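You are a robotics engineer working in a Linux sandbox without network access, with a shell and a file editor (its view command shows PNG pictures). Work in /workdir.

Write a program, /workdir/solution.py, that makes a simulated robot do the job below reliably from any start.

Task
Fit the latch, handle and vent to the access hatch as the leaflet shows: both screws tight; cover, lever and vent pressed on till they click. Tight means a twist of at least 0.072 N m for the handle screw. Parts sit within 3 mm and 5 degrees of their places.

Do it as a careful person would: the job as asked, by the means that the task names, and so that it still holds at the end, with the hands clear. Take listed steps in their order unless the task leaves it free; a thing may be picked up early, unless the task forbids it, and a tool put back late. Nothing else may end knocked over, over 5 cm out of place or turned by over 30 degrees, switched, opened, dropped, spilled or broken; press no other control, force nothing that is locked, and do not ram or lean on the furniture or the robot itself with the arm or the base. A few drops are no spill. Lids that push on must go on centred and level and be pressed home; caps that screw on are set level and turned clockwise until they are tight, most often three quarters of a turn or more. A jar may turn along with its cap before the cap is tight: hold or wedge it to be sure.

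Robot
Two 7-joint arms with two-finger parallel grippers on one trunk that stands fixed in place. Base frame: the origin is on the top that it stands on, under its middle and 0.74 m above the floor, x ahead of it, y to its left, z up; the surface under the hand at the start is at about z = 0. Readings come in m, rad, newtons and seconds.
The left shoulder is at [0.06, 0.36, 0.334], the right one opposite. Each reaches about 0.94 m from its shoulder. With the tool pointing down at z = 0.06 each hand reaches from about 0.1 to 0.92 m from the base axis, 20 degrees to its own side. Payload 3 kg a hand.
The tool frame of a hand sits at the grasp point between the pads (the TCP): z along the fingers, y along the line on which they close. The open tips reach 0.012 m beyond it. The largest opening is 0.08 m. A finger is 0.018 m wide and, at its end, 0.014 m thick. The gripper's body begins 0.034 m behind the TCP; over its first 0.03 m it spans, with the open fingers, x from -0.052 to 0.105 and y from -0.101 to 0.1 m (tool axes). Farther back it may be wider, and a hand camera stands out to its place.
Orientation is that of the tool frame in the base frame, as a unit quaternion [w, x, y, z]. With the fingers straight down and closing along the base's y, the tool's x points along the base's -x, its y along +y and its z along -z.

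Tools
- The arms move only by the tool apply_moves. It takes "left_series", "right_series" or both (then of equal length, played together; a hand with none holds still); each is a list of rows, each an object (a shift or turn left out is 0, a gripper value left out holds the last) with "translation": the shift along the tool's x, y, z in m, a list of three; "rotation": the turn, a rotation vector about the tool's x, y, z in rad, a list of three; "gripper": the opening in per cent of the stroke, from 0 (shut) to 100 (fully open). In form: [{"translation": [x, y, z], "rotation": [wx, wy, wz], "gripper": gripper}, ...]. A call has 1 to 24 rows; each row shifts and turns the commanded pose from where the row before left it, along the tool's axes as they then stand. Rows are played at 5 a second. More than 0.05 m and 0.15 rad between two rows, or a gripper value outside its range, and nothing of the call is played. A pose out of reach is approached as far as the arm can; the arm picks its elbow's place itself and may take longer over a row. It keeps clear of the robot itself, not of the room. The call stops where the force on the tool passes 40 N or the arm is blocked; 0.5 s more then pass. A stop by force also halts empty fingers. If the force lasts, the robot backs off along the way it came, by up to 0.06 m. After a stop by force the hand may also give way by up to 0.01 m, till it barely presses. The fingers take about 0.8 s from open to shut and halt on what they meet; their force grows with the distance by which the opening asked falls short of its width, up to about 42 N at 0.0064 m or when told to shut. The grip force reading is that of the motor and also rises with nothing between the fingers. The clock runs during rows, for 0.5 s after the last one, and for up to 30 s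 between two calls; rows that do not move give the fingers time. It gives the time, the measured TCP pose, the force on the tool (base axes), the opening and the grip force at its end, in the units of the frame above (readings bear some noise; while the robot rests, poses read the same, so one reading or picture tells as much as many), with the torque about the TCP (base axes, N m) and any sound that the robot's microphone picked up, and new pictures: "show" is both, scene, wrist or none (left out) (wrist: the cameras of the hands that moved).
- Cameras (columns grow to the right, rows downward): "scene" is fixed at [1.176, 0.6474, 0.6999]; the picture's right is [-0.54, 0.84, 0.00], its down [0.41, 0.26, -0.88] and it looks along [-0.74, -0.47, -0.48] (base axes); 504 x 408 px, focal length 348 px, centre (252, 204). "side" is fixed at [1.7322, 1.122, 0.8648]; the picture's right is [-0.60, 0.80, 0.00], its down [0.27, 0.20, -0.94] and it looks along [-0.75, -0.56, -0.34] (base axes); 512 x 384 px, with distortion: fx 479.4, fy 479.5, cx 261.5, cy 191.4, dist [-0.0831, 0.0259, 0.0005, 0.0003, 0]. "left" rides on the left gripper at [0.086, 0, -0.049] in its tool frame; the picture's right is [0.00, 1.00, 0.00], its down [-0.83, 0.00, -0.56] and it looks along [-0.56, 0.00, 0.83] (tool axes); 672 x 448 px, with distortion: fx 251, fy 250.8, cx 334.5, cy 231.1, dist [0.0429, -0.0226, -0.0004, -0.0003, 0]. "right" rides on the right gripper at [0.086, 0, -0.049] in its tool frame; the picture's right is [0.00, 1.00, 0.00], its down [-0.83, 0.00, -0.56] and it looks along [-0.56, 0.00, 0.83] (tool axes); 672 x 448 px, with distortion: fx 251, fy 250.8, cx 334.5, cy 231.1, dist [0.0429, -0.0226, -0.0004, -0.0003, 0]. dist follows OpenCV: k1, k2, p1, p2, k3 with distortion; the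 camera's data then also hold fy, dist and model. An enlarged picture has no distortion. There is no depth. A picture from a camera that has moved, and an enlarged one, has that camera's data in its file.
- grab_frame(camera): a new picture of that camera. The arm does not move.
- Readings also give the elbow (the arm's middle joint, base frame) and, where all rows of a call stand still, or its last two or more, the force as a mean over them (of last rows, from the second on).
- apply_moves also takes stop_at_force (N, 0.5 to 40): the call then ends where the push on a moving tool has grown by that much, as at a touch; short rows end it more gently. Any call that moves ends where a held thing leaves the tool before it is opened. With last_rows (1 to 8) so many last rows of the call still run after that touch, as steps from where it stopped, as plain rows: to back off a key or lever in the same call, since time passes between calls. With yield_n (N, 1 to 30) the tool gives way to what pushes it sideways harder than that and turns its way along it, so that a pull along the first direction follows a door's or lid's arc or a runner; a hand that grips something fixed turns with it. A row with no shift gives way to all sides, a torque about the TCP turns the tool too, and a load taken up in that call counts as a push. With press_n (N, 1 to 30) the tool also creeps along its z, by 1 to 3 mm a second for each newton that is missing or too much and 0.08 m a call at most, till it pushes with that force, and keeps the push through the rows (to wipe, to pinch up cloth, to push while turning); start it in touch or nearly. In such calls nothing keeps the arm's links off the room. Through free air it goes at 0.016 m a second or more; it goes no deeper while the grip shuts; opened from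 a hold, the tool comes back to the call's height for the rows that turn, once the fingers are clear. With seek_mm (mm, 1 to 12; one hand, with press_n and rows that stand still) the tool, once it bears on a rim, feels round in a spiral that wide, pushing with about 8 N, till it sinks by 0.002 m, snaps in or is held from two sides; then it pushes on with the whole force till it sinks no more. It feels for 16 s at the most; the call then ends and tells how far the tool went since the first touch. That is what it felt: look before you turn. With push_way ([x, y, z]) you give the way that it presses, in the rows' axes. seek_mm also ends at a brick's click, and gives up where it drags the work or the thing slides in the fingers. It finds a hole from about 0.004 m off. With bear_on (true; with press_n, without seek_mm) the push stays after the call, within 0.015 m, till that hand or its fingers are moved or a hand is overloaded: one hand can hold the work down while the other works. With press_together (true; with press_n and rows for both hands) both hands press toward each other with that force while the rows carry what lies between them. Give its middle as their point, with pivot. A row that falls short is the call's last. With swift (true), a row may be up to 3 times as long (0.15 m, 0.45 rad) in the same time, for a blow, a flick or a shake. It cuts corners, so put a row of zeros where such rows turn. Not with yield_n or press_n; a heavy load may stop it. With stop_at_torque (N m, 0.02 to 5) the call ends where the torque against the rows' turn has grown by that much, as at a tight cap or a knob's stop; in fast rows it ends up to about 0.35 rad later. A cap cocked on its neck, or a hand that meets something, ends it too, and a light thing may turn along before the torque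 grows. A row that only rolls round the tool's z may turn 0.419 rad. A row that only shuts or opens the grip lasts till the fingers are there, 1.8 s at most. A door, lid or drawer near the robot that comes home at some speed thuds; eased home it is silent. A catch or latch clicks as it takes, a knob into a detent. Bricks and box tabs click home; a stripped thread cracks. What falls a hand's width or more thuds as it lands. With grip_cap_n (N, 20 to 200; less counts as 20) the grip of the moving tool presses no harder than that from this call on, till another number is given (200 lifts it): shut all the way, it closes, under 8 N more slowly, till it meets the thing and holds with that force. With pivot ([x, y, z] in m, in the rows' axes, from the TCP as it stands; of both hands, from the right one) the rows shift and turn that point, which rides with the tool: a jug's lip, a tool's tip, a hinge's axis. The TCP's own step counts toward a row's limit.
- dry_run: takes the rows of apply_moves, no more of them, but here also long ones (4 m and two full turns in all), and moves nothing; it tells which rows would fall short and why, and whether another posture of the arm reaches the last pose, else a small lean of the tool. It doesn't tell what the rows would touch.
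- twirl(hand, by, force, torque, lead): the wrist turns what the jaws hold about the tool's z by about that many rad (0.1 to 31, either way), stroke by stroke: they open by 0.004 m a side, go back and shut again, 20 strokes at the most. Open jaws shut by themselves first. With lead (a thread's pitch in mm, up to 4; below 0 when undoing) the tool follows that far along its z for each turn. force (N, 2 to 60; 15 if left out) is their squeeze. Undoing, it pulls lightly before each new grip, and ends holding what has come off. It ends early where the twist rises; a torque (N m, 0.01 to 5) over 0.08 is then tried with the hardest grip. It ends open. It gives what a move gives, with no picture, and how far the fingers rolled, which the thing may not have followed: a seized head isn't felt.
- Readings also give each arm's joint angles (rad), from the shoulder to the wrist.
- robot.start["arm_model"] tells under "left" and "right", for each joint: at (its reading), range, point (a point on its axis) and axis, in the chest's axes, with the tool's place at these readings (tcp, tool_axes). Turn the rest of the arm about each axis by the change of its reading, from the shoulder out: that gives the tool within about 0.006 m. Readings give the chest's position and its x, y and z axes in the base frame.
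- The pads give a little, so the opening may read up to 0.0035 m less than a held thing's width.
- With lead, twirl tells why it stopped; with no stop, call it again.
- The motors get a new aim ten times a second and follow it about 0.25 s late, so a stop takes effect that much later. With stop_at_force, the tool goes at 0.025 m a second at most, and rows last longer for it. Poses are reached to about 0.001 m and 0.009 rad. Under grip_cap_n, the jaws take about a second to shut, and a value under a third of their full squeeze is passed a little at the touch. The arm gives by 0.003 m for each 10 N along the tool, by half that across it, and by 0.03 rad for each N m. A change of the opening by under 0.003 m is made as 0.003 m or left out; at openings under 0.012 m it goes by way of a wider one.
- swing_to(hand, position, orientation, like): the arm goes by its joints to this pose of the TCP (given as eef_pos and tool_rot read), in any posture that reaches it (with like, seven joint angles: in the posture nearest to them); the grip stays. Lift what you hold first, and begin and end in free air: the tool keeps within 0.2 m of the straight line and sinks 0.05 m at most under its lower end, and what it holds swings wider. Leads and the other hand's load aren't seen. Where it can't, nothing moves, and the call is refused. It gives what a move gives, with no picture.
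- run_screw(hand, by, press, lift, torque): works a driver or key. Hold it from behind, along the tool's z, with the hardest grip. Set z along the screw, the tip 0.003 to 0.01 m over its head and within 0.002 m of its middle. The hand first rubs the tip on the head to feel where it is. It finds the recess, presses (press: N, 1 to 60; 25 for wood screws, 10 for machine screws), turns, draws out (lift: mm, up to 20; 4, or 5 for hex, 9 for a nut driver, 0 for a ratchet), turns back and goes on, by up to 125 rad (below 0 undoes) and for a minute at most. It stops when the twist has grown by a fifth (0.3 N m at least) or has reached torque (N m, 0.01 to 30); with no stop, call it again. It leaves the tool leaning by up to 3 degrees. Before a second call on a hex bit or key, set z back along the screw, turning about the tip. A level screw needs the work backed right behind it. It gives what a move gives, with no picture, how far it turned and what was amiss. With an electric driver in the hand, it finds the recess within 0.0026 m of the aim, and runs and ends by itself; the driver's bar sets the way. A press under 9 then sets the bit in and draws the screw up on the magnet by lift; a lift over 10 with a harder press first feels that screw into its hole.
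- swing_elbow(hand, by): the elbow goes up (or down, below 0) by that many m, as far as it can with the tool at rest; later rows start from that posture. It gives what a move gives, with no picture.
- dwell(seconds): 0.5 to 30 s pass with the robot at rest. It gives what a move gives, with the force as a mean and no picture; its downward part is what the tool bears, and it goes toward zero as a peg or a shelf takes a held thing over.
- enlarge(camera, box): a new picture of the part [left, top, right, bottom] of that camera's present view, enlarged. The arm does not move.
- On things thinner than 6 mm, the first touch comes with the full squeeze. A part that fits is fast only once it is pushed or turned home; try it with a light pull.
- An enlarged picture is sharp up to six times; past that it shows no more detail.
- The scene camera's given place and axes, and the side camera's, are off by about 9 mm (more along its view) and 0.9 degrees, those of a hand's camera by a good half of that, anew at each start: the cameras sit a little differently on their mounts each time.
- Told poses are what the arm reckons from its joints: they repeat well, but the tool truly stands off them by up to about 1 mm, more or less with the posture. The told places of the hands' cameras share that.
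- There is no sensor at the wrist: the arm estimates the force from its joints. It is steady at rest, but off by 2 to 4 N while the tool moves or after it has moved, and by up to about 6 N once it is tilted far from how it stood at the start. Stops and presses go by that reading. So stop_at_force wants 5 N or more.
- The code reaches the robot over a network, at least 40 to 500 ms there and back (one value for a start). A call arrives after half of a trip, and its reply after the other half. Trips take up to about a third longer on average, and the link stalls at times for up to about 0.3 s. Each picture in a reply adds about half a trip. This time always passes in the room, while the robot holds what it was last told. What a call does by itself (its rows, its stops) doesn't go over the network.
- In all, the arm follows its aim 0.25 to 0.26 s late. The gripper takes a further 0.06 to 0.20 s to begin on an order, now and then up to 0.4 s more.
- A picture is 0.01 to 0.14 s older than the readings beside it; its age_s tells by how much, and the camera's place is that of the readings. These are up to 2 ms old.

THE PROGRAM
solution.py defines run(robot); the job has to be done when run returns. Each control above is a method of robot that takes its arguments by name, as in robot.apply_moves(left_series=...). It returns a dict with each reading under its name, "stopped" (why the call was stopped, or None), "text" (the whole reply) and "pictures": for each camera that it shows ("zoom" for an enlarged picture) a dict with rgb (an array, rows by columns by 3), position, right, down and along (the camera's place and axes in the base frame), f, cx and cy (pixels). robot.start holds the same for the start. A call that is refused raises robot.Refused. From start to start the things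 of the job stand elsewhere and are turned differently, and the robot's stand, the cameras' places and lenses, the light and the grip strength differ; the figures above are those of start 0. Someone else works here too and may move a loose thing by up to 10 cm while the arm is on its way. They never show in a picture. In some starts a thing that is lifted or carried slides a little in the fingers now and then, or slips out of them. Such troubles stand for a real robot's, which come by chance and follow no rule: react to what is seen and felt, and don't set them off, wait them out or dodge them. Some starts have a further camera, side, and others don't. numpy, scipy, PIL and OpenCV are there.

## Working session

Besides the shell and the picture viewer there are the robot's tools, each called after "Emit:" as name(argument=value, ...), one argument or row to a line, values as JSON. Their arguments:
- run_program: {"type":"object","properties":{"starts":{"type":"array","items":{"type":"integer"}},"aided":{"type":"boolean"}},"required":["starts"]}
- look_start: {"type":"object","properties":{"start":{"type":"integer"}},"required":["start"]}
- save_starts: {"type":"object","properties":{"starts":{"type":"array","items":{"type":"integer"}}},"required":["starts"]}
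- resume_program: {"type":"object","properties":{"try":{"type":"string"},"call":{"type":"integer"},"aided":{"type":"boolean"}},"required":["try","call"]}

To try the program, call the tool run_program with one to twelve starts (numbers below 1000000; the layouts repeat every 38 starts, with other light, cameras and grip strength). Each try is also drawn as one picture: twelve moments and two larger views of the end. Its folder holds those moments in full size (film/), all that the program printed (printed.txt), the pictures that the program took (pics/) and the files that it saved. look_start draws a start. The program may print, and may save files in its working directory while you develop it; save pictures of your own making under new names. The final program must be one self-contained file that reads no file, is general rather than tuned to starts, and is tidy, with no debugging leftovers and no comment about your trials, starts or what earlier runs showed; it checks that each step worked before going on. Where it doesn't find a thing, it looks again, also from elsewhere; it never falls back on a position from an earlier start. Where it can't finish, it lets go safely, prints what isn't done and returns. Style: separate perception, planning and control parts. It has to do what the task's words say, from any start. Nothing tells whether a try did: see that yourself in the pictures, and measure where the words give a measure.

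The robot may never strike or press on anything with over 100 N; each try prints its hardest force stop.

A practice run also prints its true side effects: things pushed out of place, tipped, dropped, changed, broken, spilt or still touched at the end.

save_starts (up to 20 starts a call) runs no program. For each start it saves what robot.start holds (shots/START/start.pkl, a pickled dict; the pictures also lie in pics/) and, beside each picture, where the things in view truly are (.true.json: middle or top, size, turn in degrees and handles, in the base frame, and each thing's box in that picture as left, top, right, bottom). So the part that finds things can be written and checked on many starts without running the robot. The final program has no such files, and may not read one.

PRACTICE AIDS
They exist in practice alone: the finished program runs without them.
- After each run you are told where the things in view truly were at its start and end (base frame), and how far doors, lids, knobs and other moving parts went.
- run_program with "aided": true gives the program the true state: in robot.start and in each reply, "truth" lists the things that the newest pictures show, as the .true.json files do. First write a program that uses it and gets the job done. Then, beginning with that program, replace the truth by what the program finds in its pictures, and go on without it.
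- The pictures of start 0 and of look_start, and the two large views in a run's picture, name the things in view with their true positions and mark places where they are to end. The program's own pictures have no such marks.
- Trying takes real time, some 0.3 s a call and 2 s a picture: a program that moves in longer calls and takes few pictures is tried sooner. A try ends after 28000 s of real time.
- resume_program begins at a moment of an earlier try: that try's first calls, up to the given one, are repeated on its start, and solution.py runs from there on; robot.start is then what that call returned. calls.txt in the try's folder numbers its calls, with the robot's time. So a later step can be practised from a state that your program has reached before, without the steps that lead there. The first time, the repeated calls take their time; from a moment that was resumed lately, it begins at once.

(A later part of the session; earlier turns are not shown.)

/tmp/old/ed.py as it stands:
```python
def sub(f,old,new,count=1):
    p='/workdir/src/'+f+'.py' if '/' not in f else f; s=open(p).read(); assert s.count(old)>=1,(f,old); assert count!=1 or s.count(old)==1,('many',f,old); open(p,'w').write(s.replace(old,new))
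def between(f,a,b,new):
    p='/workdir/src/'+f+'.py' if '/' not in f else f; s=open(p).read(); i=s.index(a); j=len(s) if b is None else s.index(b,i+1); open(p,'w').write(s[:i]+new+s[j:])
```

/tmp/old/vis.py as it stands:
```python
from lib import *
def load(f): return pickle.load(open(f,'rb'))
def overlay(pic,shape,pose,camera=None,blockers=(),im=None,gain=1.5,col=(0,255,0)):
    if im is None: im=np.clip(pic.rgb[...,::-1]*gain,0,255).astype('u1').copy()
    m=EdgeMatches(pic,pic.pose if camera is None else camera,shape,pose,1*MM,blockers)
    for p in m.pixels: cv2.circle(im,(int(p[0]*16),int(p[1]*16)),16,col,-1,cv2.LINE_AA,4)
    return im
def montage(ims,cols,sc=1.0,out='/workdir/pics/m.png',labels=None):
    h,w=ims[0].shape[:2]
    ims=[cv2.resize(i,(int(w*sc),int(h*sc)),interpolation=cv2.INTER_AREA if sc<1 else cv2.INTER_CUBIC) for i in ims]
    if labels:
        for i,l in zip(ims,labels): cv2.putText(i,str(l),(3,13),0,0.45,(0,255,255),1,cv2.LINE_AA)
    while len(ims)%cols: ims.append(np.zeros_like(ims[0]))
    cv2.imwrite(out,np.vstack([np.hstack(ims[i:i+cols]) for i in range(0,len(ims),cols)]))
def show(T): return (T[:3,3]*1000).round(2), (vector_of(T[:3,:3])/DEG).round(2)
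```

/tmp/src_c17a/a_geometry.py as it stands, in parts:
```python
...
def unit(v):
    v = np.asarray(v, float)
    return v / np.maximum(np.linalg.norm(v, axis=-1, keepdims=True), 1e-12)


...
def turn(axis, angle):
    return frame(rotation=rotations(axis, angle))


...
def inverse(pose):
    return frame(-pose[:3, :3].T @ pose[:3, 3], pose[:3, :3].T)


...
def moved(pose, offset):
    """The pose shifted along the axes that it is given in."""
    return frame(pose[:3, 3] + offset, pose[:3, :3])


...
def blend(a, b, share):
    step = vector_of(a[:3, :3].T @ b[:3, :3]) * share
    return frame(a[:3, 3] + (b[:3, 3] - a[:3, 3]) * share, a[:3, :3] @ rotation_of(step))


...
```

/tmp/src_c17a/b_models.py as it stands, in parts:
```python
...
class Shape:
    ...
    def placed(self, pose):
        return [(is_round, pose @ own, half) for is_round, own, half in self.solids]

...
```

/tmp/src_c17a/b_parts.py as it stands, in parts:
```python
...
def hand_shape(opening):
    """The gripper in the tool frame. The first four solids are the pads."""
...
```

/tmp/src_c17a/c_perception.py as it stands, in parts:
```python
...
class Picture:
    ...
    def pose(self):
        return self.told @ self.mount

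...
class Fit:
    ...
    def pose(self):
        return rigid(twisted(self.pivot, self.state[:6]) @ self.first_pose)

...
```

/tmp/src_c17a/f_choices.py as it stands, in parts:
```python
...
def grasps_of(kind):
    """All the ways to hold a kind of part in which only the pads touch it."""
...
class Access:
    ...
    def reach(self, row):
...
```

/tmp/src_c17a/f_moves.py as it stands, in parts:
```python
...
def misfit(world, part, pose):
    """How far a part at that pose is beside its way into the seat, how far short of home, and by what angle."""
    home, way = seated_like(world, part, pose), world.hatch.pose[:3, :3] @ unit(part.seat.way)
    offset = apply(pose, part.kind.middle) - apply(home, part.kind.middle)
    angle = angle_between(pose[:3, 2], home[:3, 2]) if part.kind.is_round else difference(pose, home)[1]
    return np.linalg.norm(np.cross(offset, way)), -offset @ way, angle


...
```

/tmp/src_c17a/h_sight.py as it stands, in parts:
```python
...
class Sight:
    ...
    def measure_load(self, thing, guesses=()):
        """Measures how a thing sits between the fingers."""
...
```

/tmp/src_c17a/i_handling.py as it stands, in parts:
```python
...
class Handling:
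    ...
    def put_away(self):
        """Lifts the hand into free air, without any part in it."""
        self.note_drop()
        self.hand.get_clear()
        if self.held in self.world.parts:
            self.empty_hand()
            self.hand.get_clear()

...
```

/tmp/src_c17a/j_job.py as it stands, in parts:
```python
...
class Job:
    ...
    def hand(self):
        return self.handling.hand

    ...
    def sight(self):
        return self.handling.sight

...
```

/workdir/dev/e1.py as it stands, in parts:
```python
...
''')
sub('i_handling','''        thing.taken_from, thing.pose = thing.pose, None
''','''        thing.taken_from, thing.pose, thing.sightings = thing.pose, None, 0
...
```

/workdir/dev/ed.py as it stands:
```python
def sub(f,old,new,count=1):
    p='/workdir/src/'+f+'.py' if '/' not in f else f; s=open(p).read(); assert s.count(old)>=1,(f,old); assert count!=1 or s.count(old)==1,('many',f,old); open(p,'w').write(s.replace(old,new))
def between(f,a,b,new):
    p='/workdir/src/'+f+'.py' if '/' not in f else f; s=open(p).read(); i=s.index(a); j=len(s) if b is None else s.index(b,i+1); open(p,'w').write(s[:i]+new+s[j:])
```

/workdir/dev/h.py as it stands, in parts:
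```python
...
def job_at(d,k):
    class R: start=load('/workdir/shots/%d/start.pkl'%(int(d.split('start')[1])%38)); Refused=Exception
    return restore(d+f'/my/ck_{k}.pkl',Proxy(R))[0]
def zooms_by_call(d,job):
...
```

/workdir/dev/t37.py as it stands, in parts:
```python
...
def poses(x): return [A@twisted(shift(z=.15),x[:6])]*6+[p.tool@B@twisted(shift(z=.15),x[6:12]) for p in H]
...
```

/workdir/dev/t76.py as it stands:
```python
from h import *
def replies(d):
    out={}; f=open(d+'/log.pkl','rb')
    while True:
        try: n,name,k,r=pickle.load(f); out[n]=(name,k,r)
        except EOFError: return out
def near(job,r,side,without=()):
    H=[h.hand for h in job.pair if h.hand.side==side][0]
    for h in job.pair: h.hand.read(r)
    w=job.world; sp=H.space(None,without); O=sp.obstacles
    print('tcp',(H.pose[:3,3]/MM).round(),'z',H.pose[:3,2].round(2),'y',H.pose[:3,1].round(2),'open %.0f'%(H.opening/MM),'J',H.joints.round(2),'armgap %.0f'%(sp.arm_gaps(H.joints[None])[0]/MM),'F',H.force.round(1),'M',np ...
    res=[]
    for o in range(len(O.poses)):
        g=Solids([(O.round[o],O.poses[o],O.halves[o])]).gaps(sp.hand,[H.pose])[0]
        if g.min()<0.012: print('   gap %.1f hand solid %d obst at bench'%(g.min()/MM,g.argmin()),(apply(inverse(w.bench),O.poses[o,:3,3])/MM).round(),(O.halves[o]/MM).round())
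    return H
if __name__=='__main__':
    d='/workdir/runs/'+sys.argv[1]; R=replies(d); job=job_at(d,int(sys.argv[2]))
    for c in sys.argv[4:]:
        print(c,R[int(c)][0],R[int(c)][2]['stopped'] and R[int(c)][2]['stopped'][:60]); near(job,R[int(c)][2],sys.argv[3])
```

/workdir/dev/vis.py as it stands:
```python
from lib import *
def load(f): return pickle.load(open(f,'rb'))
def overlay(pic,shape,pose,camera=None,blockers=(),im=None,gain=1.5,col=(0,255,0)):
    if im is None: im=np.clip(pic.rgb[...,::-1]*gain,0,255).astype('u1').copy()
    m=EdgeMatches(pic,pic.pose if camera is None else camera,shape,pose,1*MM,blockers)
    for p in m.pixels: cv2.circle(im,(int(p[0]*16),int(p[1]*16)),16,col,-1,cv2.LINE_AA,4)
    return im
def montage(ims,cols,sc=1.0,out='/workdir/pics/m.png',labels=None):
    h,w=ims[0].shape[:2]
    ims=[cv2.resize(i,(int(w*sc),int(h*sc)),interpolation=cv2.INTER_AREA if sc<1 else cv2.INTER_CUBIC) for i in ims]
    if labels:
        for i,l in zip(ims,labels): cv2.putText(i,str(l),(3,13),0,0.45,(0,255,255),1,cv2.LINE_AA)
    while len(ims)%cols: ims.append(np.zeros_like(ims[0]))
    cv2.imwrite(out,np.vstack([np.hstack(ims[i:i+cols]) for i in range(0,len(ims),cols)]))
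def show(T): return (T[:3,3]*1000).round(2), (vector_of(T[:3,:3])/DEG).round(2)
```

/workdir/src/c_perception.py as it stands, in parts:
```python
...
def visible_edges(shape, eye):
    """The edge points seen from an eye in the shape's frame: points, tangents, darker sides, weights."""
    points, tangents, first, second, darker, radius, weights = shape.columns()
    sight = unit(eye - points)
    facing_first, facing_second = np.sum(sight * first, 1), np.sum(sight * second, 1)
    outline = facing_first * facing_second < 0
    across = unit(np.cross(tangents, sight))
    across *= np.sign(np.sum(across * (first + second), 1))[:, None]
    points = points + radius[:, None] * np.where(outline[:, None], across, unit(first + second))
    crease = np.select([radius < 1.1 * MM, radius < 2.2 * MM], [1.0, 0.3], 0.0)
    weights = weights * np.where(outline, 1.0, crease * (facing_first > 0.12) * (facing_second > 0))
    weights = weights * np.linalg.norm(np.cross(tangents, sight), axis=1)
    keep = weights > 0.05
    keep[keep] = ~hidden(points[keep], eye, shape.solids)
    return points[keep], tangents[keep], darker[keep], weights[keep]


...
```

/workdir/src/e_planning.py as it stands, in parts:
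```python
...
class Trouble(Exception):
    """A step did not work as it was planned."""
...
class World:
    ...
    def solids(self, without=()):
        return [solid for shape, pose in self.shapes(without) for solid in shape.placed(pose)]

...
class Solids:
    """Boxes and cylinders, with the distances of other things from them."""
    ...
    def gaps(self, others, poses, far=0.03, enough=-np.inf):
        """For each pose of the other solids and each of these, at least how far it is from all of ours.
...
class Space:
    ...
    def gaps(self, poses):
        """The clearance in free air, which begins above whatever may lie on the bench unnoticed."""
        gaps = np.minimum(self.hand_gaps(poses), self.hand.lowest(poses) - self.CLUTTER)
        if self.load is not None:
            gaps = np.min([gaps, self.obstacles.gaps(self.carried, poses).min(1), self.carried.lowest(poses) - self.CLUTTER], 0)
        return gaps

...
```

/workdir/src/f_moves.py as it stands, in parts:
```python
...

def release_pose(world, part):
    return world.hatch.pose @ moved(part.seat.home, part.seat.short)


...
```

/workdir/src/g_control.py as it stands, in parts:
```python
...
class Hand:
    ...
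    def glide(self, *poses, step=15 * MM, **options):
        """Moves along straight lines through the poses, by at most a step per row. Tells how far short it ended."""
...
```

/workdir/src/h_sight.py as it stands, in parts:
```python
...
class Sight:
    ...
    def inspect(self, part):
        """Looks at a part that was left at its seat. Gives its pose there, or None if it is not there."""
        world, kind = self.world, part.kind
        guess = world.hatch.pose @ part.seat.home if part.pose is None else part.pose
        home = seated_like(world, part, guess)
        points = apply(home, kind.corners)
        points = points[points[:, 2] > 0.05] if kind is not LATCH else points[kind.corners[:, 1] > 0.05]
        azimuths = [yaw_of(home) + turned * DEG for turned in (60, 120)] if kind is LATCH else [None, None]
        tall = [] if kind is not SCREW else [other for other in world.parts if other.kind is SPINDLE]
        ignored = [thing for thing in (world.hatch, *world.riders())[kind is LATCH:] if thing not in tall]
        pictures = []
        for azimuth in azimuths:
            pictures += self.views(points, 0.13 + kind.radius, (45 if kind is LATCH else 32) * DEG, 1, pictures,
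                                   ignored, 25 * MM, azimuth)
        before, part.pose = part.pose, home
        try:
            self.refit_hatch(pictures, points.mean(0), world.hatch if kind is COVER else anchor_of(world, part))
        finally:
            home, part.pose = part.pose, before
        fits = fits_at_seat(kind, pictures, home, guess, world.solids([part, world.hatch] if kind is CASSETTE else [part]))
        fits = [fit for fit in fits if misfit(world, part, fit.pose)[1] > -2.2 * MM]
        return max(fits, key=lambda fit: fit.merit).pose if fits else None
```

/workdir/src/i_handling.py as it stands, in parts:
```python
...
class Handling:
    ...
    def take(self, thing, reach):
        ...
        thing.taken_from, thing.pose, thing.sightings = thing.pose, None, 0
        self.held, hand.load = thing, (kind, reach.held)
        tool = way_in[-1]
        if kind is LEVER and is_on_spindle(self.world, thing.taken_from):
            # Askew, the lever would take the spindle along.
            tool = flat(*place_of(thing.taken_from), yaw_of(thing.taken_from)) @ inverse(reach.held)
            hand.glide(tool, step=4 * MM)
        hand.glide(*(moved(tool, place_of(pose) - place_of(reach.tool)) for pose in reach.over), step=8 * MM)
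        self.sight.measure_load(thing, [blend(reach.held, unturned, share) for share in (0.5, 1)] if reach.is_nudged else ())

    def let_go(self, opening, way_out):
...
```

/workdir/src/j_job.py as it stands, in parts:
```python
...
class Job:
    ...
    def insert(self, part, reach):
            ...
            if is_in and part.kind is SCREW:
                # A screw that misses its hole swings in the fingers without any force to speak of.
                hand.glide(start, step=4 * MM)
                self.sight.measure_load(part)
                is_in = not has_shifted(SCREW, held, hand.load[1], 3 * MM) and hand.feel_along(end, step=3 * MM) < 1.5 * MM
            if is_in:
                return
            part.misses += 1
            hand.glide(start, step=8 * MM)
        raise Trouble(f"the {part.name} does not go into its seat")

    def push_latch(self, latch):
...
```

View /workdir/pics/m.png

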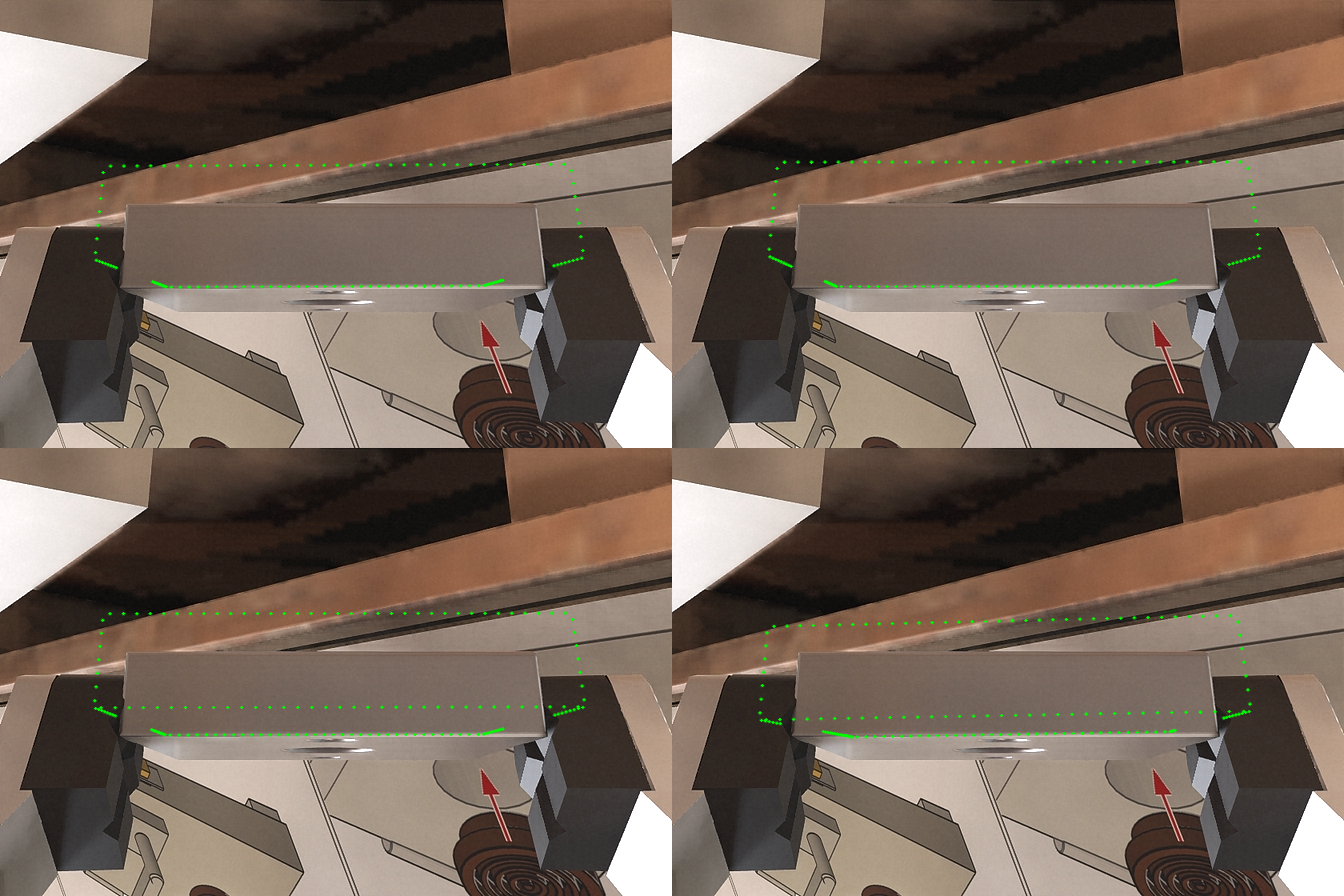

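```bash
cd /workdir/dev; export OMP_NUM_THREADS=1; python3 - <<'E'
from ed import *
sub('i_handling','''        self.sight.measure_load(thing, [blend(reach.held, unturned, share) for share in (0.5, 1)] if reach.is_nudged else ())
''','''        self.sight.measure_load(thing, holds_after_nudge(hand, unturned) if reach.is_nudged else ())
''')
sub('f_moves','''def release_pose(world, part):''','''def holds_after_nudge(hand, unturned):
    """How a nudged part may sit in the fingers: more or less turned into line, and slid along them."""
    (kind, held), along = hand.load, unit(np.cross(hand.pose[2, :3], EY))
    holds = [moved(blend(held, unturned, share), along * slid * MM) for share in (0, 0.5, 1) for slid in (0, -6, 6, -12, 12)]
    pads = Solids(hand_shape(hand.opening + 3 * MM).solids[:4])
    return list(itertools.compress(holds, pads.gaps(Solids(kind.shape.solids), holds).min(1) > -1.5 * MM))


def release_pose(world, part):''')
sub('j_job','''            hand.glide(start, step=8 * MM)
        raise Trouble(f"the {part.name} does not go into its seat")''','''            hand.glide(start, step=8 * MM)
        self.handling.put_away()
        raise Trouble(f"the {part.name} does not go into its seat")''')
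E
cat > t101.py <<'E'
from t76 import *
from vis import *
d='/workdir/runs/039_start286'
job=job_at(d,4); w=job.world; H=job.hand; R=replies(d); Z=zooms_by_call(d,job)
part=[q for q in w.parts if q.kind is PLATE][0]
p=Z[233]; T=p.told@inverse(Hand.TOLD_MOUNT); p.in_the_way=hand_shape(.0512).placed(T)[:9]
held=inverse(grasps_of(PLATE).poses[370]); H.pose=T; H.opening=.0512; H.load=(PLATE,held)
for s in (30,-30):
    G=holds_after_nudge(H,held@turn(EZ,s*DEG)); print(len(G))
    H.zoom=lambda *a,**k:p
    H.load=(PLATE,held); job.sight.measure_load(part,G); print(show(inverse(held)@H.load[1])); 
    f=Fit([p],PLATE.shape,T@H.load[1],HELD_SPREAD[PLATE],1*MM); print(f.score); H.load=(PLATE,held)
E
python3 t101.py; cd ..; sed -n '/STEP 9/,/STEP 10/p' runs/039_start281/log.txt | cut -c1-150 | head -70
```

```text
5
(array([ 6.97, -0.74,  0.22]), array([ 0.38, -1.64, -1.07]))
0.6285216324230144
5
(array([ 6.97, -0.74,  0.22]), array([ 0.38, -1.64, -1.07]))
0.6285216324230144
STEP 9 fit the lever real 1257
  #497 t948 167 confirm lever s0.66 sh1.00 d [-0.4 -0.4 -0.4][0.0 -0.0 0.1]
  #497 t948 MAKEWAY lever False
  #497 t948 DRAG [226.1 92.0 -0.0][0.0 0.0 -141.7] -> [271.2 62.1 -0.0][0.0 0.0 -141.7]
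  #500 t961 168 refit_hatch hatch s0.90 sh0.28 d [-0.0 -0.1 -0.0][0.0 0.0 -0.0]
  #510 t980 169 locate_hatch hatch s0.89 sh0.77 d [0.2 -0.7 0.0][-0.0 -0.0 -0.0]
  #514 t988 170 confirm lever s0.67 sh1.00 d [0.3 0.3 -0.0][0.7 0.7 -0.2]
  #514 t988 TAKE lever lean 1 open 21  tcp [56.0 -15.0 36.8]
  #516 t1000 171 glance lever s0.62 sh1.00 d [-0.3 0.6 0.1][0.0 -0.0 0.4]
  #521 t1010 172 measure_load lever s0.62 sh0.84 d [-0.4 -0.1 0.1][2.4 -0.5 0.5]
  #521 t1010 173 measure_load lever s0.63 sh0.84 d [-0.0 -0.1 -2.8][0.4 -0.1 0.0]
  #521 t1010 174 measure_load lever s0.67 sh0.87 d [-0.1 0.4 -0.9][-1.8 0.4 -0.0]
  #521 t1010 gap 13.3
  #524 t1016 175 measure_load lever s0.64 sh0.84 d [-0.7 -0.1 0.6][2.1 -0.5 -0.5]
  #524 t1016 176 measure_load lever s0.64 sh0.84 d [-0.0 0.1 -2.9][0.7 -0.1 -0.0]
  #524 t1016 177 measure_load lever s0.64 sh0.84 d [-0.8 -0.1 0.8][2.4 -0.6 -0.6]
  #526 t1020 LETGO lever lean 3 F [0.5 1.0 -2.9] at [-22.6 50.1 66.5][-71.2 70.4 -68.1]
  #533 t1030 178 confirm lever s0.77 sh1.00 d [-0.1 -1.1 -0.8][-1.2 0.0 0.1]
  #533 t1030 TAKE lever lean 46 open 28  tcp [0.0 -6.7 10.4]
  #535 t1034 179 glance lever s0.74 sh0.63 d [-0.4 -0.6 -0.5][0.0 -0.0 -0.1]
  #540 t1042 180 measure_load lever s0.76 sh0.38 d [-0.2 0.2 -0.5][-0.3 -1.7 0.2]
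  #540 t1042 181 measure_load lever s0.76 sh0.38 d [1.1 0.1 -1.4][0.4 -0.3 0.6]
  #540 t1042 gap 17.3
  #543 t1048 182 measure_load lever s0.65 sh0.39 d [0.0 0.0 0.3][0.4 0.5 0.3]
  #543 t1048 183 measure_load lever s0.43 sh0.63 d [4.4 -0.0 4.9][0.1 -1.8 -0.0]
  #543 t1048 184 measure_load lever s0.64 sh0.40 d [-0.4 0.0 0.5][0.5 0.6 0.6]
  #544 t1048 185 refit_hatch cover s0.84 sh0.76 d [0.4 -0.2 -0.0][0.0 0.0 0.1]
  #546 t1050 186 measure_load lever s0.67 sh0.39 d [-0.5 0.3 0.2][0.2 -0.1 0.5]
  #546 t1050 187 measure_load lever s0.42 sh0.65 d [4.7 0.1 4.7][0.0 2.4 -0.1]
  #546 t1050 188 measure_load lever s0.67 sh0.38 d [-0.9 0.4 0.4][0.3 -0.3 0.7]
  #547 t1050 189 refit_hatch cover s0.77 sh0.96 d [1.5 0.3 -0.0][0.0 0.0 0.0]
  #549 t1055 LETGO lever lean 44 F [-0.2 0.9 -1.4] at [-61.7 38.2 74.7][-0.1 -0.2 -90.2]
  #556 t1067 190 confirm lever s0.60 sh1.00 d [-2.7 -1.1 -0.2][1.1 -3.8 1.3]
  #556 t1067 TAKE lever lean 4 open 28  tcp [-0.4 0.0 21.0]
  #558 t1070 191 glance lever s0.54 sh0.91 d [0.1 -0.9 -0.3][0.0 0.0 -0.2]
  #564 t1081 192 measure_load lever s0.72 sh0.80 d [-0.8 -0.1 -1.4][0.4 -2.1 0.2]
  #564 t1081 193 measure_load lever s0.67 sh0.82 d [-0.5 -0.1 -3.0][0.3 -1.9 0.6]
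  #564 t1081 gap 20.2
  #566 t1082 194 measure_load lever s0.72 sh0.81 d [0.1 -0.1 -0.1][0.2 -0.1 0.0]
  #566 t1082 195 measure_load lever s0.68 sh0.82 d [-0.3 -0.1 -3.0][0.2 -1.6 0.6]
  #567 t1082 196 refit_hatch cover s0.75 sh0.24 d [-1.3 0.5 -0.0][0.0 0.0 -0.2]
  #569 t1085 197 measure_load lever s0.72 sh0.81 d [0.0 -0.1 -0.0][0.2 -0.2 0.1]
  #569 t1085 198 measure_load lever s0.68 sh0.82 d [-0.1 -0.1 -3.1][0.2 -1.8 0.6]
  #570 t1085 199 refit_hatch cover s0.75 sh0.20 d [0.2 -0.5 -0.0][-0.0 -0.0 0.2]
  #573 t1093 REPLY row 14 (left hand): touch as was asked; the commanded pose n  z 88.6 F [0.9 0.1 0.2]
  #574 t1096 REPLY row 14 (left hand): touch as was asked; the commanded pose n heard: snap z 88.6 F [-2.7 0.8 0.9]
  #575 t1097 LETGO lever lean 10 F [-0.7 -1.0 -0.3] at [-60.8 38.7 69.3][0.2 -0.0 -90.0]
  #582 t1107 200 refit_hatch cover s0.71 sh0.67 d [-0.6 -0.1 -0.0][0.0 0.0 -0.1]
  #582 t1107 201 inspect lever s0.61 sh0.99 d [0.4 -0.7 -2.5][1.0 -1.5 0.1]
  #582 t1107 202 inspect lever s0.61 sh0.99 d [0.4 0.6 -1.8][1.8 -2.2 -0.0]
Trouble while trying to fit the lever: the lever is not at its seat.
  #586 t1114 203 locate_hatch hatch s0.91 sh0.75 d [-0.1 0.0 0.0][-0.0 -0.0 -0.0]
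  #590 t1120 204 refit_hatch cover s0.70 sh0.67 d [-0.1 0.1 -0.0][0.0 0.0 -0.0]
  #590 t1120 205 inspect lever s0.61 sh0.99 d [0.4 -0.7 -2.5][1.0 -1.4 0.2]
  #590 t1120 206 inspect lever s0.61 sh0.99 d [0.1 0.5 -1.7][1.3 -1.6 -0.0]
  #594 t1126 207 confirm lever s0.57 sh1.00 d [1.6 -2.4 -1.5][4.2 3.4 0.4]
  #594 t1126 208 confirm lever s0.57 sh1.00 d [2.1 -0.5 -1.1][3.1 7.2 -0.7]
  #605 t1147 209 confirm lever s0.63 sh0.94 d [1.2 -2.2 -2.1][4.5 4.0 -0.2]
  #605 t1147 TAKE lever lean 0 open 28  tcp [0.0 0.0 21.0]
  #607 t1151 210 glance lever s0.56 sh0.91 d [0.8 -0.7 0.3][0.0 0.0 -0.1]
  #612 t1161 REPLY  heard: pop z 129.6 F [0.5 1.6 -1.2]
  #613 t1161 211 measure_load lever s0.56 sh0.82 d [0.7 -0.4 0.6][-1.6 -4.5 0.5]
  #613 t1161 212 measure_load lever s0.68 sh0.81 d [0.2 0.1 -3.2][0.0 -2.6 -0.3]
  #613 t1161 213 measure_load lever s0.70 sh0.82 d [0.2 -0.1 0.4][-2.2 -8.7 -0.3]
  #613 t1161 gap 20.2
  #615 t1163 214 measure_load lever s0.69 sh0.81 d [-0.0 0.1 0.1][-0.5 0.0 -0.1]
  #615 t1163 215 measure_load lever s0.67 sh0.81 d [-0.4 -0.3 -3.4][0.2 -3.4 0.1]
  #615 t1163 216 measure_load lever s0.70 sh0.82 d [-1.1 0.1 0.2][-0.2 -1.9 -0.4]
  #616 t1163 217 refit_hatch cover s0.05 sh0.15 d [1.2 0.6 -0.0][0.0 -0.0 0.1]
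Trouble while trying to fit the lever: the rose cover is not where it was.
```

```bash
cd /workdir; sed -n '/^def fit_held_screw/,$p' src/c_search.py; cd runs/039_start281/my; python3 /workdir/dev/mm.py 1 1 201_* 202_*
```

```text
def fit_held_screw(picture, poses, closing, blockers):
    """Finds the head of a pinched screw first, and then how far the shank has swung about it."""
    def pivot_of(pose):
        top = apply(pose, SCREW_TOP)
        return frame(top, axes_from(top - place_of(picture.pose), closing))

    def best_of(twists, poses, reach):
        starts = [twisted(pivot_of(pose), twist) @ pose for pose in poses for twist in twists]
        return best_fit([picture], SCREW.shape, starts, spread(1, 0.7, 0.2, 4, 8, 4), reach, blockers, 0,
                        pivot_of(poses[0]), "evidence")

    fit = best_of([(x * MM, y * MM, 0, 0, 0, 0) for x in np.arange(-3, 3.1, 0.75) for y in (-0.6, 0, 0.6)], poses, 1.2 * MM)
    swung = best_of([(0, 0, 0, 0, pitch * DEG, 0) for pitch in range(-48, 49, 6)], [fit.pose], 1.2 * MM)
    return swung if swung.evidence > fit.evidence + 1 else fit


def fits_at_seat(kind, pictures, home, guess, blockers):
    """The believable fits of a part that was left at its seat, where it should be at home."""
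    least = 0.5
    if kind is SCREW:
        upright = [shift(z=out * MM) for out in range(0, 15, 2)]
        tipped = [shift(z=-5 * MM) @ turn(bearing(around * DEG, 90 * DEG), 11 * DEG) @ shift(z=(5 + out) * MM)
                  for around in range(0, 360, 60) for out in (5, 8.5, 12)]
        fits = [best_fit(pictures, kind.shape, [home @ start for start in starts], spread(0.7, 0.7, 1, 4, 4, 0), 1.5 * MM,
                         blockers, 0, frame(place_of(home))) for starts in (upright, tipped)]
        fits[1].merit -= 0.05
        # An empty hole looks much like a head, so the screw has to fit better than the hole does.
        least = max(0.55, best_fit(pictures, SCREW_HOLE, [home], spread(0.5, 0.5, 0.2, 0, 0, 0), 1 * MM, blockers).merit)
    else:
        fits = [best_fit(pictures, kind.shape, [home, guess], SEATED_SPREAD, 3 * MM, blockers, 2)]
    if max(fit.merit for fit in fits) < 0.7:
        fits.append(best_fit(pictures, kind.shape, [guess, home], COCKED_SPREAD, 5 * MM, blockers, 8))
        fits[-1].merit -= 0.05
    return [fit for fit in fits if fit.merit > least]


def attitudes(kind, thorough):
    """The ways a part may lie: its upward side, how high it is propped up, and whether it rests flat."""
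    if kind is LEVER:
        rolled = [rotations(EX, roll * DEG) @ rotations(EY, pitch * DEG) @ EZ
                  for pitch in (0, -13, 13) for roll in (0, 65, 90, 115, 180, -65, -90, -115)]
        return ([(up, 0, False) for up in rolled] + [(up, 12 * MM, False) for up in rolled[:8]]
                + [(up, sunk * MM, False) for up in rolled[::8] for sunk in (-14, -28)])
    if kind is SCREW:
        return [(bearing(0, slant * DEG), 0, False) for slant in (45, 60, 75, 105, 120)] + [(kind.ups[0], 7.3 * MM, False)]
    found = [(up, 0, True) for up in kind.ups[:None if thorough else 1]]
    if thorough:
        arounds = [0] if kind.is_round else np.arange(0, 360 / kind.turns, 45) * DEG
        found += [(bearing(around, slant * DEG), 0, False) for around in arounds for slant in (15, 30, 50, 75, 130, 155)]
        # With its faceplate over an edge, the latch can lie flat on its side.
        found += [(side * EX, -18 * MM, False) for side in (1, -1) if kind is LATCH]
    return found


def search_part(kind, pictures, bench, patch, known, levels, thorough):
    """Fits of the part at the likeliest places in a patch of the bench, the best first.

    Each level is a height, a test of the places at which a part can lie at that height, and whether
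    the ground is even there. On even ground a screw shows better as a spot than by its edges.
    """
    cell = 1 * MM if kind is SCREW else np.clip(kind.radius / 18, 1.5 * MM, 3 * MM)
    edges, found = EdgeMap(pictures, bench, patch, cell, known), []
    places = apply(bench, np.dstack([edges.grid, np.zeros(edges.size[::-1])]))
    for height, can_lie, is_even in levels:
        allowed = np.array([can_lie(row) for row in places])
        if kind is SCREW and is_even:
            found += [(score, pose, True, score - 0.6) for score, pose in edges.search_screws(height, allowed, 4)
                      if score > 0.35]
            continue
        least, doubt = (0.16, 0.12) if kind is SCREW else (0.2, 0)
        for up, raised, is_flat in attitudes(kind, thorough) if allowed.any() else ():
            period = 2 * math.pi / (kind.turns if abs(up[2]) == 1 else 1)
            yaws = [0] if kind.is_round and abs(up[2]) == 1 else np.arange(0, period, 1.6 * cell / kind.radius)
            found += [(score, pose, is_flat, 0.03 * is_flat - doubt) for score, pose in edges.search(
                kind.shape, kind.lying(up, 0, 0, 0, height + raised), yaws, allowed, 2 if is_flat else 1) if score > least]
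    fits = []
    for _, pose, is_flat, bonus in sorted(found, key=lambda item: -item[0])[:12]:
        fits.append(best_fit(pictures, kind.shape, [pose], LYING_SPREAD if is_flat else PROPPED_SPREAD,
                             (3 if is_flat or kind is SCREW else 8) * MM, edges.known))
        fits[-1].merit += bonus
    return sorted(fits, key=lambda fit: -fit.merit)


LYING_SPREAD = spread(2, 2, 0.2, 0.3, 0.3, 4)
PROPPED_SPREAD = spread(5, 5, 5, 14, 14, 7)
STANDING_SPREAD = spread(2, 2, 0.5, 2, 2, 8)
DROOPING_SPREAD = spread(1, 1, 1.5, 2, 2, 3)
GLANCE_SPREAD = spread(1, 1, 0.7, 0, 0, 3)
SEATED_SPREAD = spread(1.5, 1.5, 3, 2, 2, 2)
COCKED_SPREAD = spread(2.5, 2.5, 4, 7, 7, 3)
NUDGED_SPREAD = spread(2, 2, 1, 5, 3, 8)
SLID_SPREAD = spread(5, 0.5, 5, 3, 12, 3)
HELD_SPREAD = collections.defaultdict(lambda: spread(1, 0.3, 0.7, 0.5, 1, 1), {
    LEVER: spread(1, 0.4, 1, 2, 2, 2), SPINDLE: spread(1, 0.3, 0.7, 1, 2, 2)})


def resting_like(world, kind, pose):
    """The poses near the given one in which a part rests flat on the bench or on the hatch."""
    middle, up = apply(pose, kind.middle), pose[2, :3]
    spin = turn(EZ, math.atan2(up[1], up[0]) if kind.is_round and abs(up[2]) < 0.7 else 0)
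    pose = pose @ spin
    up = max(kind.ups[:1] if kind is SCREW else kind.ups, key=lambda up: up @ pose[2, :3])
    plain = kind.lying(up, *middle[:2], 0, HATCH_TOP if apply(pose, kind.corners)[:, 2].min() > 0.04 else 0)
    yaw = yaw_of(pose @ inverse(plain))
    turns = (0, 15, -15, 180) if kind is SCREW else (0,)
    return [frame(middle) @ turn(EZ, yaw + angle * DEG) @ frame(-middle) @ plain for angle in turns]
```

View /workdir/pics/m.png

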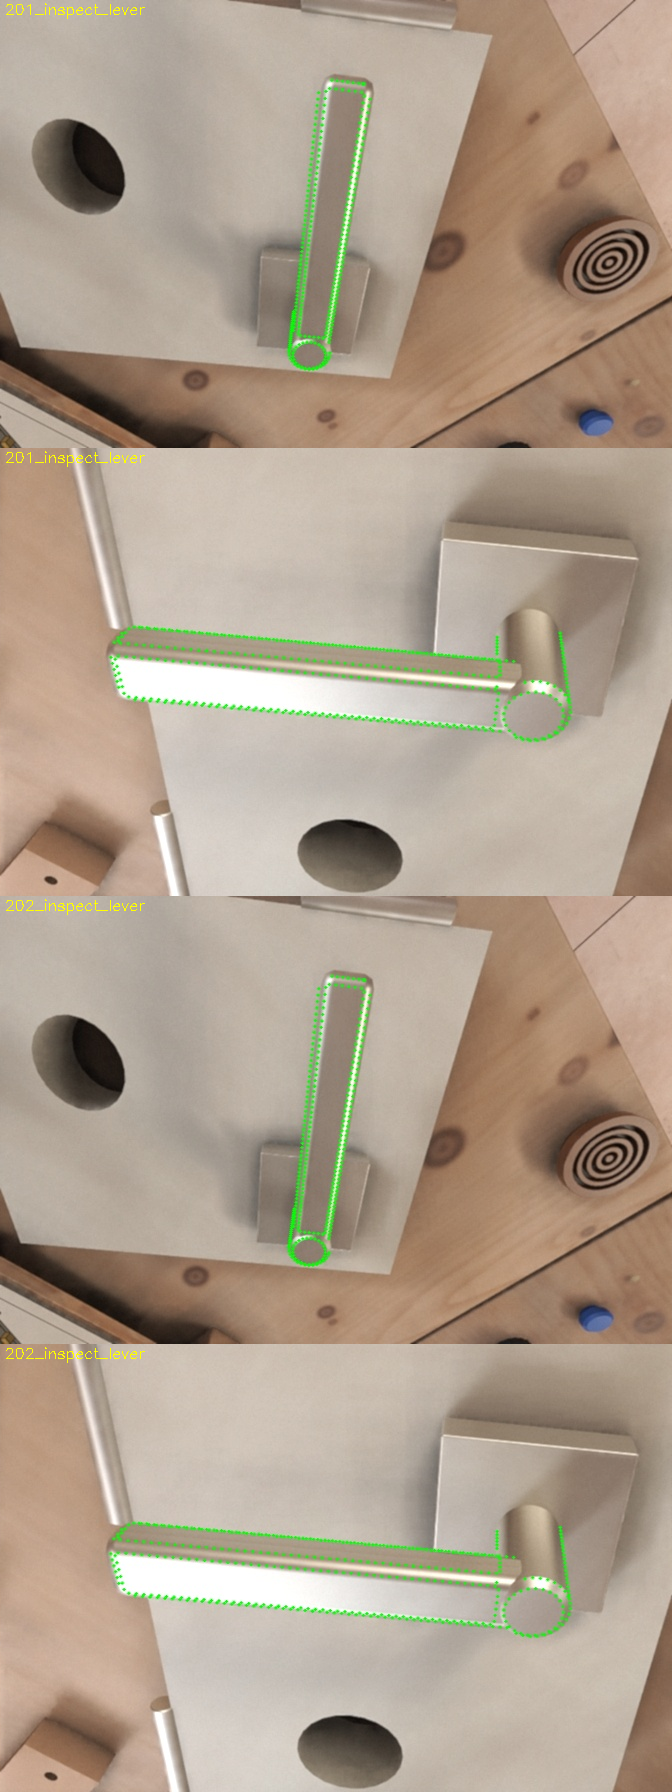

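```bash
cd /workdir/dev; python3 - <<'E'
from ed import *
sub('h_sight','''        fits = [fit for fit in fits if misfit(world, part, fit.pose)[1] > -2.2 * MM]
''','''        # What seems to lie deeper than home is the empty seat, which all parts but the lever resemble.
        fits = [fit for fit in fits if kind is LEVER or misfit(world, part, fit.pose)[1] > -2.2 * MM]
''')
sub('c_perception','''    weights = weights * np.where(outline, 1.0, crease * (facing_first > 0.12) * (facing_second > 0))
''','''    weights = weights * np.where(outline, 1.0, crease * (np.maximum(facing_first, facing_second) > 0.12))
''')
E
OMP_NUM_THREADS=1 python3 t101.py; cd ..; sed -n '/STEP 7/,/STEP 8/p' runs/039_start268/log.txt | cut -c1-260 | grep -v "measure_load"; grep -B7 -A6 "force on the tool passed" runs/039_start271/log.txt | cut -c1-170
```

```text
5
(array([-14.69,  -0.23,   1.95]), array([0.03, 0.24, 0.63]))
0.832407611861002
5
(array([-14.69,  -0.23,   1.95]), array([0.03, 0.24, 0.63]))
0.832407611861002
STEP 7 tighten the screws real 828
  #395 t650 125 take_driver driver s0.91 sh0.89 d [-0.3 0.5 0.1][-0.3 0.3 80.1]
  #395 t650 TAKE driver lean 0 open 62  tcp [0.0 0.0 195.0]
  #397 t652 126 glance driver s0.94 sh0.91 d [-0.2 0.4 -0.1][0.0 -0.0 -0.1]
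  #404 t664 gap 42.1
  #408 t667 131 glance screw s0.75 sh0.88 d [-0.1 -0.1 0.1][-0.2 -0.0 -0.0]
  #411 t668 134 glance screw s0.77 sh0.63 d [-0.4 -0.2 0.0][-0.2 0.4 -0.0]
  #413 t698 REPLY the twist has grown heard: click | turned: 0.0 z 256.5 F [1.2 0.2 -6.7]
  #418 t704 135 locate_hatch hatch s0.88 sh0.58 d [-1.2 2.5 0.0][-0.0 -0.0 0.9]
  #422 t708 138 glance screw s0.81 sh0.88 d [-0.6 -0.6 0.0][0.1 -0.1 -0.0]
  #425 t709 141 glance screw s0.80 sh0.56 d [-0.2 0.3 0.0][0.1 0.1 0.0]
  #427 t738 REPLY the twist has grown heard: click | turned: 0.0 z 256.7 F [2.6 -0.1 -5.4]
  #432 t743 142 locate_hatch hatch s0.89 sh0.63 d [-0.0 0.0 0.0][-0.0 -0.0 0.0]
  #437 t751 LETGO driver lean 1 F [2.0 -0.3 -0.4] at [95.9 -225.0 6.4][-0.0 0.1 100.6]
  #444 t761 147 refit_hatch plate s0.79 sh0.62 d [-0.7 -0.4 0.0][-0.0 0.0 0.0]
  #444 t761 148 inspect screw s0.84 sh0.78 d [0.4 0.3 0.8][-0.1 0.3 -0.0]
  #444 t761 149 inspect screw s0.56 sh0.85 d [0.9 1.0 -1.5][-7.5 12.4 -0.5]
  #444 t761 150 inspect hole s0.36 sh1.00 d [-0.2 -0.3 -0.0][-0.0 -0.0 0.0]
  #448 t766 151 refit_hatch plate s0.85 sh0.47 d [-0.0 -0.6 -0.0][-0.0 0.0 -0.1]
  #448 t766 152 inspect screw s0.77 sh0.72 d [1.3 0.6 -0.3][4.5 -9.1 0.0]
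  #448 t766 153 inspect screw s0.49 sh0.86 d [1.6 0.9 -0.1][-12.4 18.9 -0.8]
  #448 t766 154 inspect hole s0.47 sh1.00 d [-0.3 0.1 0.1][-0.0 0.0 -0.0]
Trouble while trying to tighten the screws: a screw is not tight.
  #452 t772 155 locate_hatch hatch s0.86 sh0.83 d [1.1 0.9 0.0][-0.0 -0.0 -0.1]
  #456 t778 156 refit_hatch plate s0.77 sh0.47 d [-1.2 -0.6 -0.0][-0.0 0.0 0.0]
  #456 t778 157 inspect screw s0.70 sh0.73 d [0.4 0.3 -0.5][2.9 -0.1 -0.0]
  #456 t778 158 inspect screw s0.54 sh0.82 d [0.5 1.9 -0.7][-3.0 6.1 -0.5]
  #456 t778 159 inspect hole s0.41 sh1.00 d [-0.4 0.3 -0.1][-0.0 -0.0 0.0]
  #460 t783 160 refit_hatch plate s0.79 sh0.43 d [0.1 -0.1 -0.0][-0.0 0.0 -0.1]
  #460 t783 161 inspect screw s0.69 sh0.78 d [0.3 0.1 -0.4][0.8 0.8 -0.0]
  #460 t783 162 inspect screw s0.56 sh0.80 d [0.5 1.8 -0.9][-2.3 9.0 -0.2]
  #460 t783 163 inspect hole s0.36 sh1.00 d [-0.5 -0.2 -0.0][0.0 -0.0 0.0]
  #460 t783 164 inspect screw s0.73 sh0.70 d [1.1 1.0 0.2][9.7 -6.0 -0.0]
  #464 t788 165 take_driver driver s0.90 sh0.78 d [0.1 -0.3 0.0][0.7 0.8 80.3]
  #464 t788 TAKE driver lean 1 open 62  tcp [0.0 0.0 195.0]
  #467 t792 166 glance driver s0.92 sh0.92 d [0.1 -0.4 -0.1][0.0 0.0 -0.1]
  #472 t802 gap 42.0
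  #476 t806 171 glance screw s0.75 sh0.86 d [1.2 0.3 -0.0][-0.3 0.1 -0.0]
  #479 t807 174 glance screw s0.75 sh0.53 d [-0.9 -0.0 -0.0][-0.1 -0.1 0.0]
  #481 t868 REPLY the twist has grown heard: click, click | turned: 0.0 z 257.2 F [1.4 1.5 -5.5]
  #487 t874 175 locate_hatch hatch s0.85 sh0.64 d [0.8 0.3 0.0][-0.0 -0.0 -0.0]
  #492 t883 LETGO driver lean 0 F [2.1 -0.6 -1.6] at [96.0 -225.1 6.1][-0.2 0.0 101.0]
  #499 t894 180 refit_hatch plate s0.84 sh0.63 d [-0.5 0.1 0.0][-0.0 -0.0 0.2]
  #499 t894 181 inspect screw s0.83 sh0.78 d [0.4 0.0 0.4][0.3 -0.4 0.0]
  #499 t894 182 inspect screw s0.57 sh0.80 d [3.5 -0.7 -1.2][3.2 13.4 0.1]
  #499 t894 183 inspect hole s0.30 sh1.00 d [-0.2 0.2 -0.0][-0.0 0.0 -0.0]
  #503 t899 184 refit_hatch plate s0.86 sh0.46 d [-0.2 -0.4 -0.0][-0.0 0.0 -0.0]
  #503 t899 185 inspect screw s0.74 sh0.78 d [0.3 0.3 -0.3][1.3 -0.5 0.0]
  #503 t899 186 inspect screw s0.49 sh0.85 d [1.9 0.8 -0.3][-15.4 14.6 -1.7]
  #503 t899 187 inspect hole s0.34 sh1.00 d [-0.4 0.0 -0.0][0.0 -0.0 -0.0]
 ck 8 call 503
STEP 8 fit the rose cover real 1347
  #255 t490 MAKEWAY second screw False
  #255 t490 DRAG [216.1 22.8 0.0][0.0 0.0 1.6] -> [291.1 22.8 0.0][-0.0 0.0 1.6]
  #259 t501 78 refit_hatch hatch s0.98 sh0.28 d [0.4 -0.4 0.0][-0.0 0.0 -0.0]
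  #269 t522 79 locate_hatch hatch s0.89 sh0.81 d [-0.9 -1.4 0.0][0.0 0.0 0.2]
  #273 t529 80 confirm screw s0.85 sh1.00 d [0.1 0.1 -0.0][0.0 -0.2 -0.1]
  #273 t529 TAKE second screw lean 8 open 80 nudged tcp [9.8 -1.3 -7.9]
  #278 t545 81 glance screw s0.84 sh1.00 d [0.1 0.3 0.1][0.0 -0.0 -0.6]
  #280 t556 REPLY row 21 (left hand): the force on the tool passed its limit a  z 13.6 F [-1.7 1.9 0.6]
  #283 t563 82 measure_load screw s0.90 sh0.81 d [1.9 0.5 1.3][6.6 4.2 0.3]
  #283 t563 83 measure_load screw s0.89 sh0.81 d [0.5 0.0 -0.2][1.5 76.9 2.9]
  #283 t563 gap 25.0
  #286 t569 84 measure_load screw s0.87 sh0.81 d [3.0 0.6 0.0][0.1 0.8 0.5]
  #286 t569 85 measure_load screw s0.87 sh0.81 d [0.5 -0.0 -0.2][-0.4 32.2 -1.4]
  #288 t573 LETGO second screw lean 5 F [-2.4 3.4 1.5] at [45.4 58.9 60.8][-64.3 -65.0 -73.2]
```

```bash
cd /workdir; for s in 288 292; do grep -B6 -A3 "did not get to where" runs/039_start$s/log.txt | cut -c1-330; echo; done; grep -c REFUSED runs/039_*/log.txt | tr '\n' ' '
```

```text
  #170 t328 49 confirm screw s0.79 sh1.00 d [0.8 -0.7 0.1][0.0 -0.0 0.1]
  #170 t328 TAKE first screw lean 16 open 31 nudged tcp [9.5 0.0 0.8]
REFUSED swing_to {'hand': '', 'position': [0.223, 0.296, 0.095], 'orientation': [-0.106, 0.629, 0.765, 0.088], 'like': [1.832, 0.482, -1.382, 2.808, -2.575, -0.477, 1.662]} from [1.388, 0.176, -1.719, 2.744, -2.51, -0.504, 0.298] [0.3049, 0.3694, 0.1354] it found no way there; nothing moved
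REFUSED swing_to {'hand': '', 'position': [0.223, 0.296, 0.095], 'orientation': [-0.106, 0.629, 0.765, 0.088], 'like': [1.832, 0.482, -1.382, 2.808, -2.575, -0.477, 1.662]} from [1.607, 0.325, -1.543, 2.775, -2.55, -0.489, 0.991] [0.2684, 0.3174, 0.1143] it found no way there; nothing moved
REFUSED swing_to {'hand': '', 'position': [0.223, 0.296, 0.095], 'orientation': [-0.106, 0.629, 0.765, 0.088], 'like': [1.832, 0.482, -1.382, 2.808, -2.575, -0.477, 1.662]} from [1.731, 0.422, -1.489, 2.803, -2.519, -0.487, 1.272] [0.2456, 0.3034, 0.1034] it found no way there; nothing moved
  #174 t349 REPLY  left hand out of reach, approached as far as the arm can: row 1 (row 1: the arm would meet the robot's body; short by 0.007 m and 0.052 rad) z 101.5 F [-0.9 -1.7 0.7]
Trouble while trying to fit the first screw: the arm did not get to where it was sent.
  #180 t363 50 locate_hatch hatch s0.84 sh0.82 d [0.2 -0.7 0.0][0.0 0.0 0.0]
  #186 t377 51 confirm screw s0.79 sh1.00 d [-0.0 -1.0 0.1][-0.1 0.0 -0.1]
  #186 t377 MAKEWAY first screw False

  #408 t681 144 confirm lever s0.68 sh1.00 d [-0.2 0.2 -0.1][-1.4 -0.2 -0.5]
  #408 t681 TAKE lever lean 19 open 28  tcp [0.0 -6.7 9.5]
REFUSED swing_to {'hand': '', 'position': [0.231, 0.254, 0.089], 'orientation': [-0.154, -0.582, 0.796, -0.059], 'like': [2.047, -0.668, -1.618, 2.856, 2.271, -0.449, -0.618]} from [2.491, -0.23, -1.803, 2.672, 2.635, -0.468, 0.356] [0.2785, 0.2306, 0.1202] it found no way there; nothing moved
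REFUSED swing_to {'hand': '', 'position': [0.231, 0.254, 0.089], 'orientation': [-0.154, -0.582, 0.796, -0.059], 'like': [2.047, -0.668, -1.618, 2.856, 2.271, -0.449, -0.618]} from [2.246, -0.478, -1.674, 2.78, 2.389, -0.475, -0.063] [0.2506, 0.2532, 0.0975] it found no way there; nothing moved
REFUSED swing_to {'hand': '', 'position': [0.231, 0.254, 0.089], 'orientation': [-0.154, -0.582, 0.796, -0.059], 'like': [2.047, -0.668, -1.618, 2.856, 2.271, -0.449, -0.618]} from [2.128, -0.602, -1.613, 2.838, 2.265, -0.478, -0.262] [0.2395, 0.2558, 0.0924] it found no way there; nothing moved
  #411 t688 REPLY  left hand out of reach, approached as far as the arm can: row 4 (row 4: the arm would meet the robot's body; short by 0.002 m and 0.07 rad) z 90.4 F [1.9 -1.9 1.1]
Trouble while trying to fit the lever: the arm did not get to where it was sent.
  #417 t698 145 locate_hatch hatch s0.96 sh0.71 d [0.5 0.1 0.0][0.0 -0.0 0.0]
  #422 t707 146 confirm lever s0.71 sh1.00 d [-0.2 -0.3 -0.1][2.5 -0.1 0.1]
  #422 t707 TAKE lever lean 24 open 28  tcp [0.0 -6.7 10.4]

runs/039_start268/log.txt:5 runs/039_start269/log.txt:8 runs/039_start271/log.txt:2 runs/039_start279/log.txt:5 runs/039_start281/log.txt:12 runs/039_start286/log.txt:3 runs/039_start288/log.txt:15 runs/039_start289/log.txt:1 runs/039_start291/log.txt:10 runs/039_start292/log.txt:10 runs/039_start300/log.txt:5 runs/039_start303/log.txt:2 
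```

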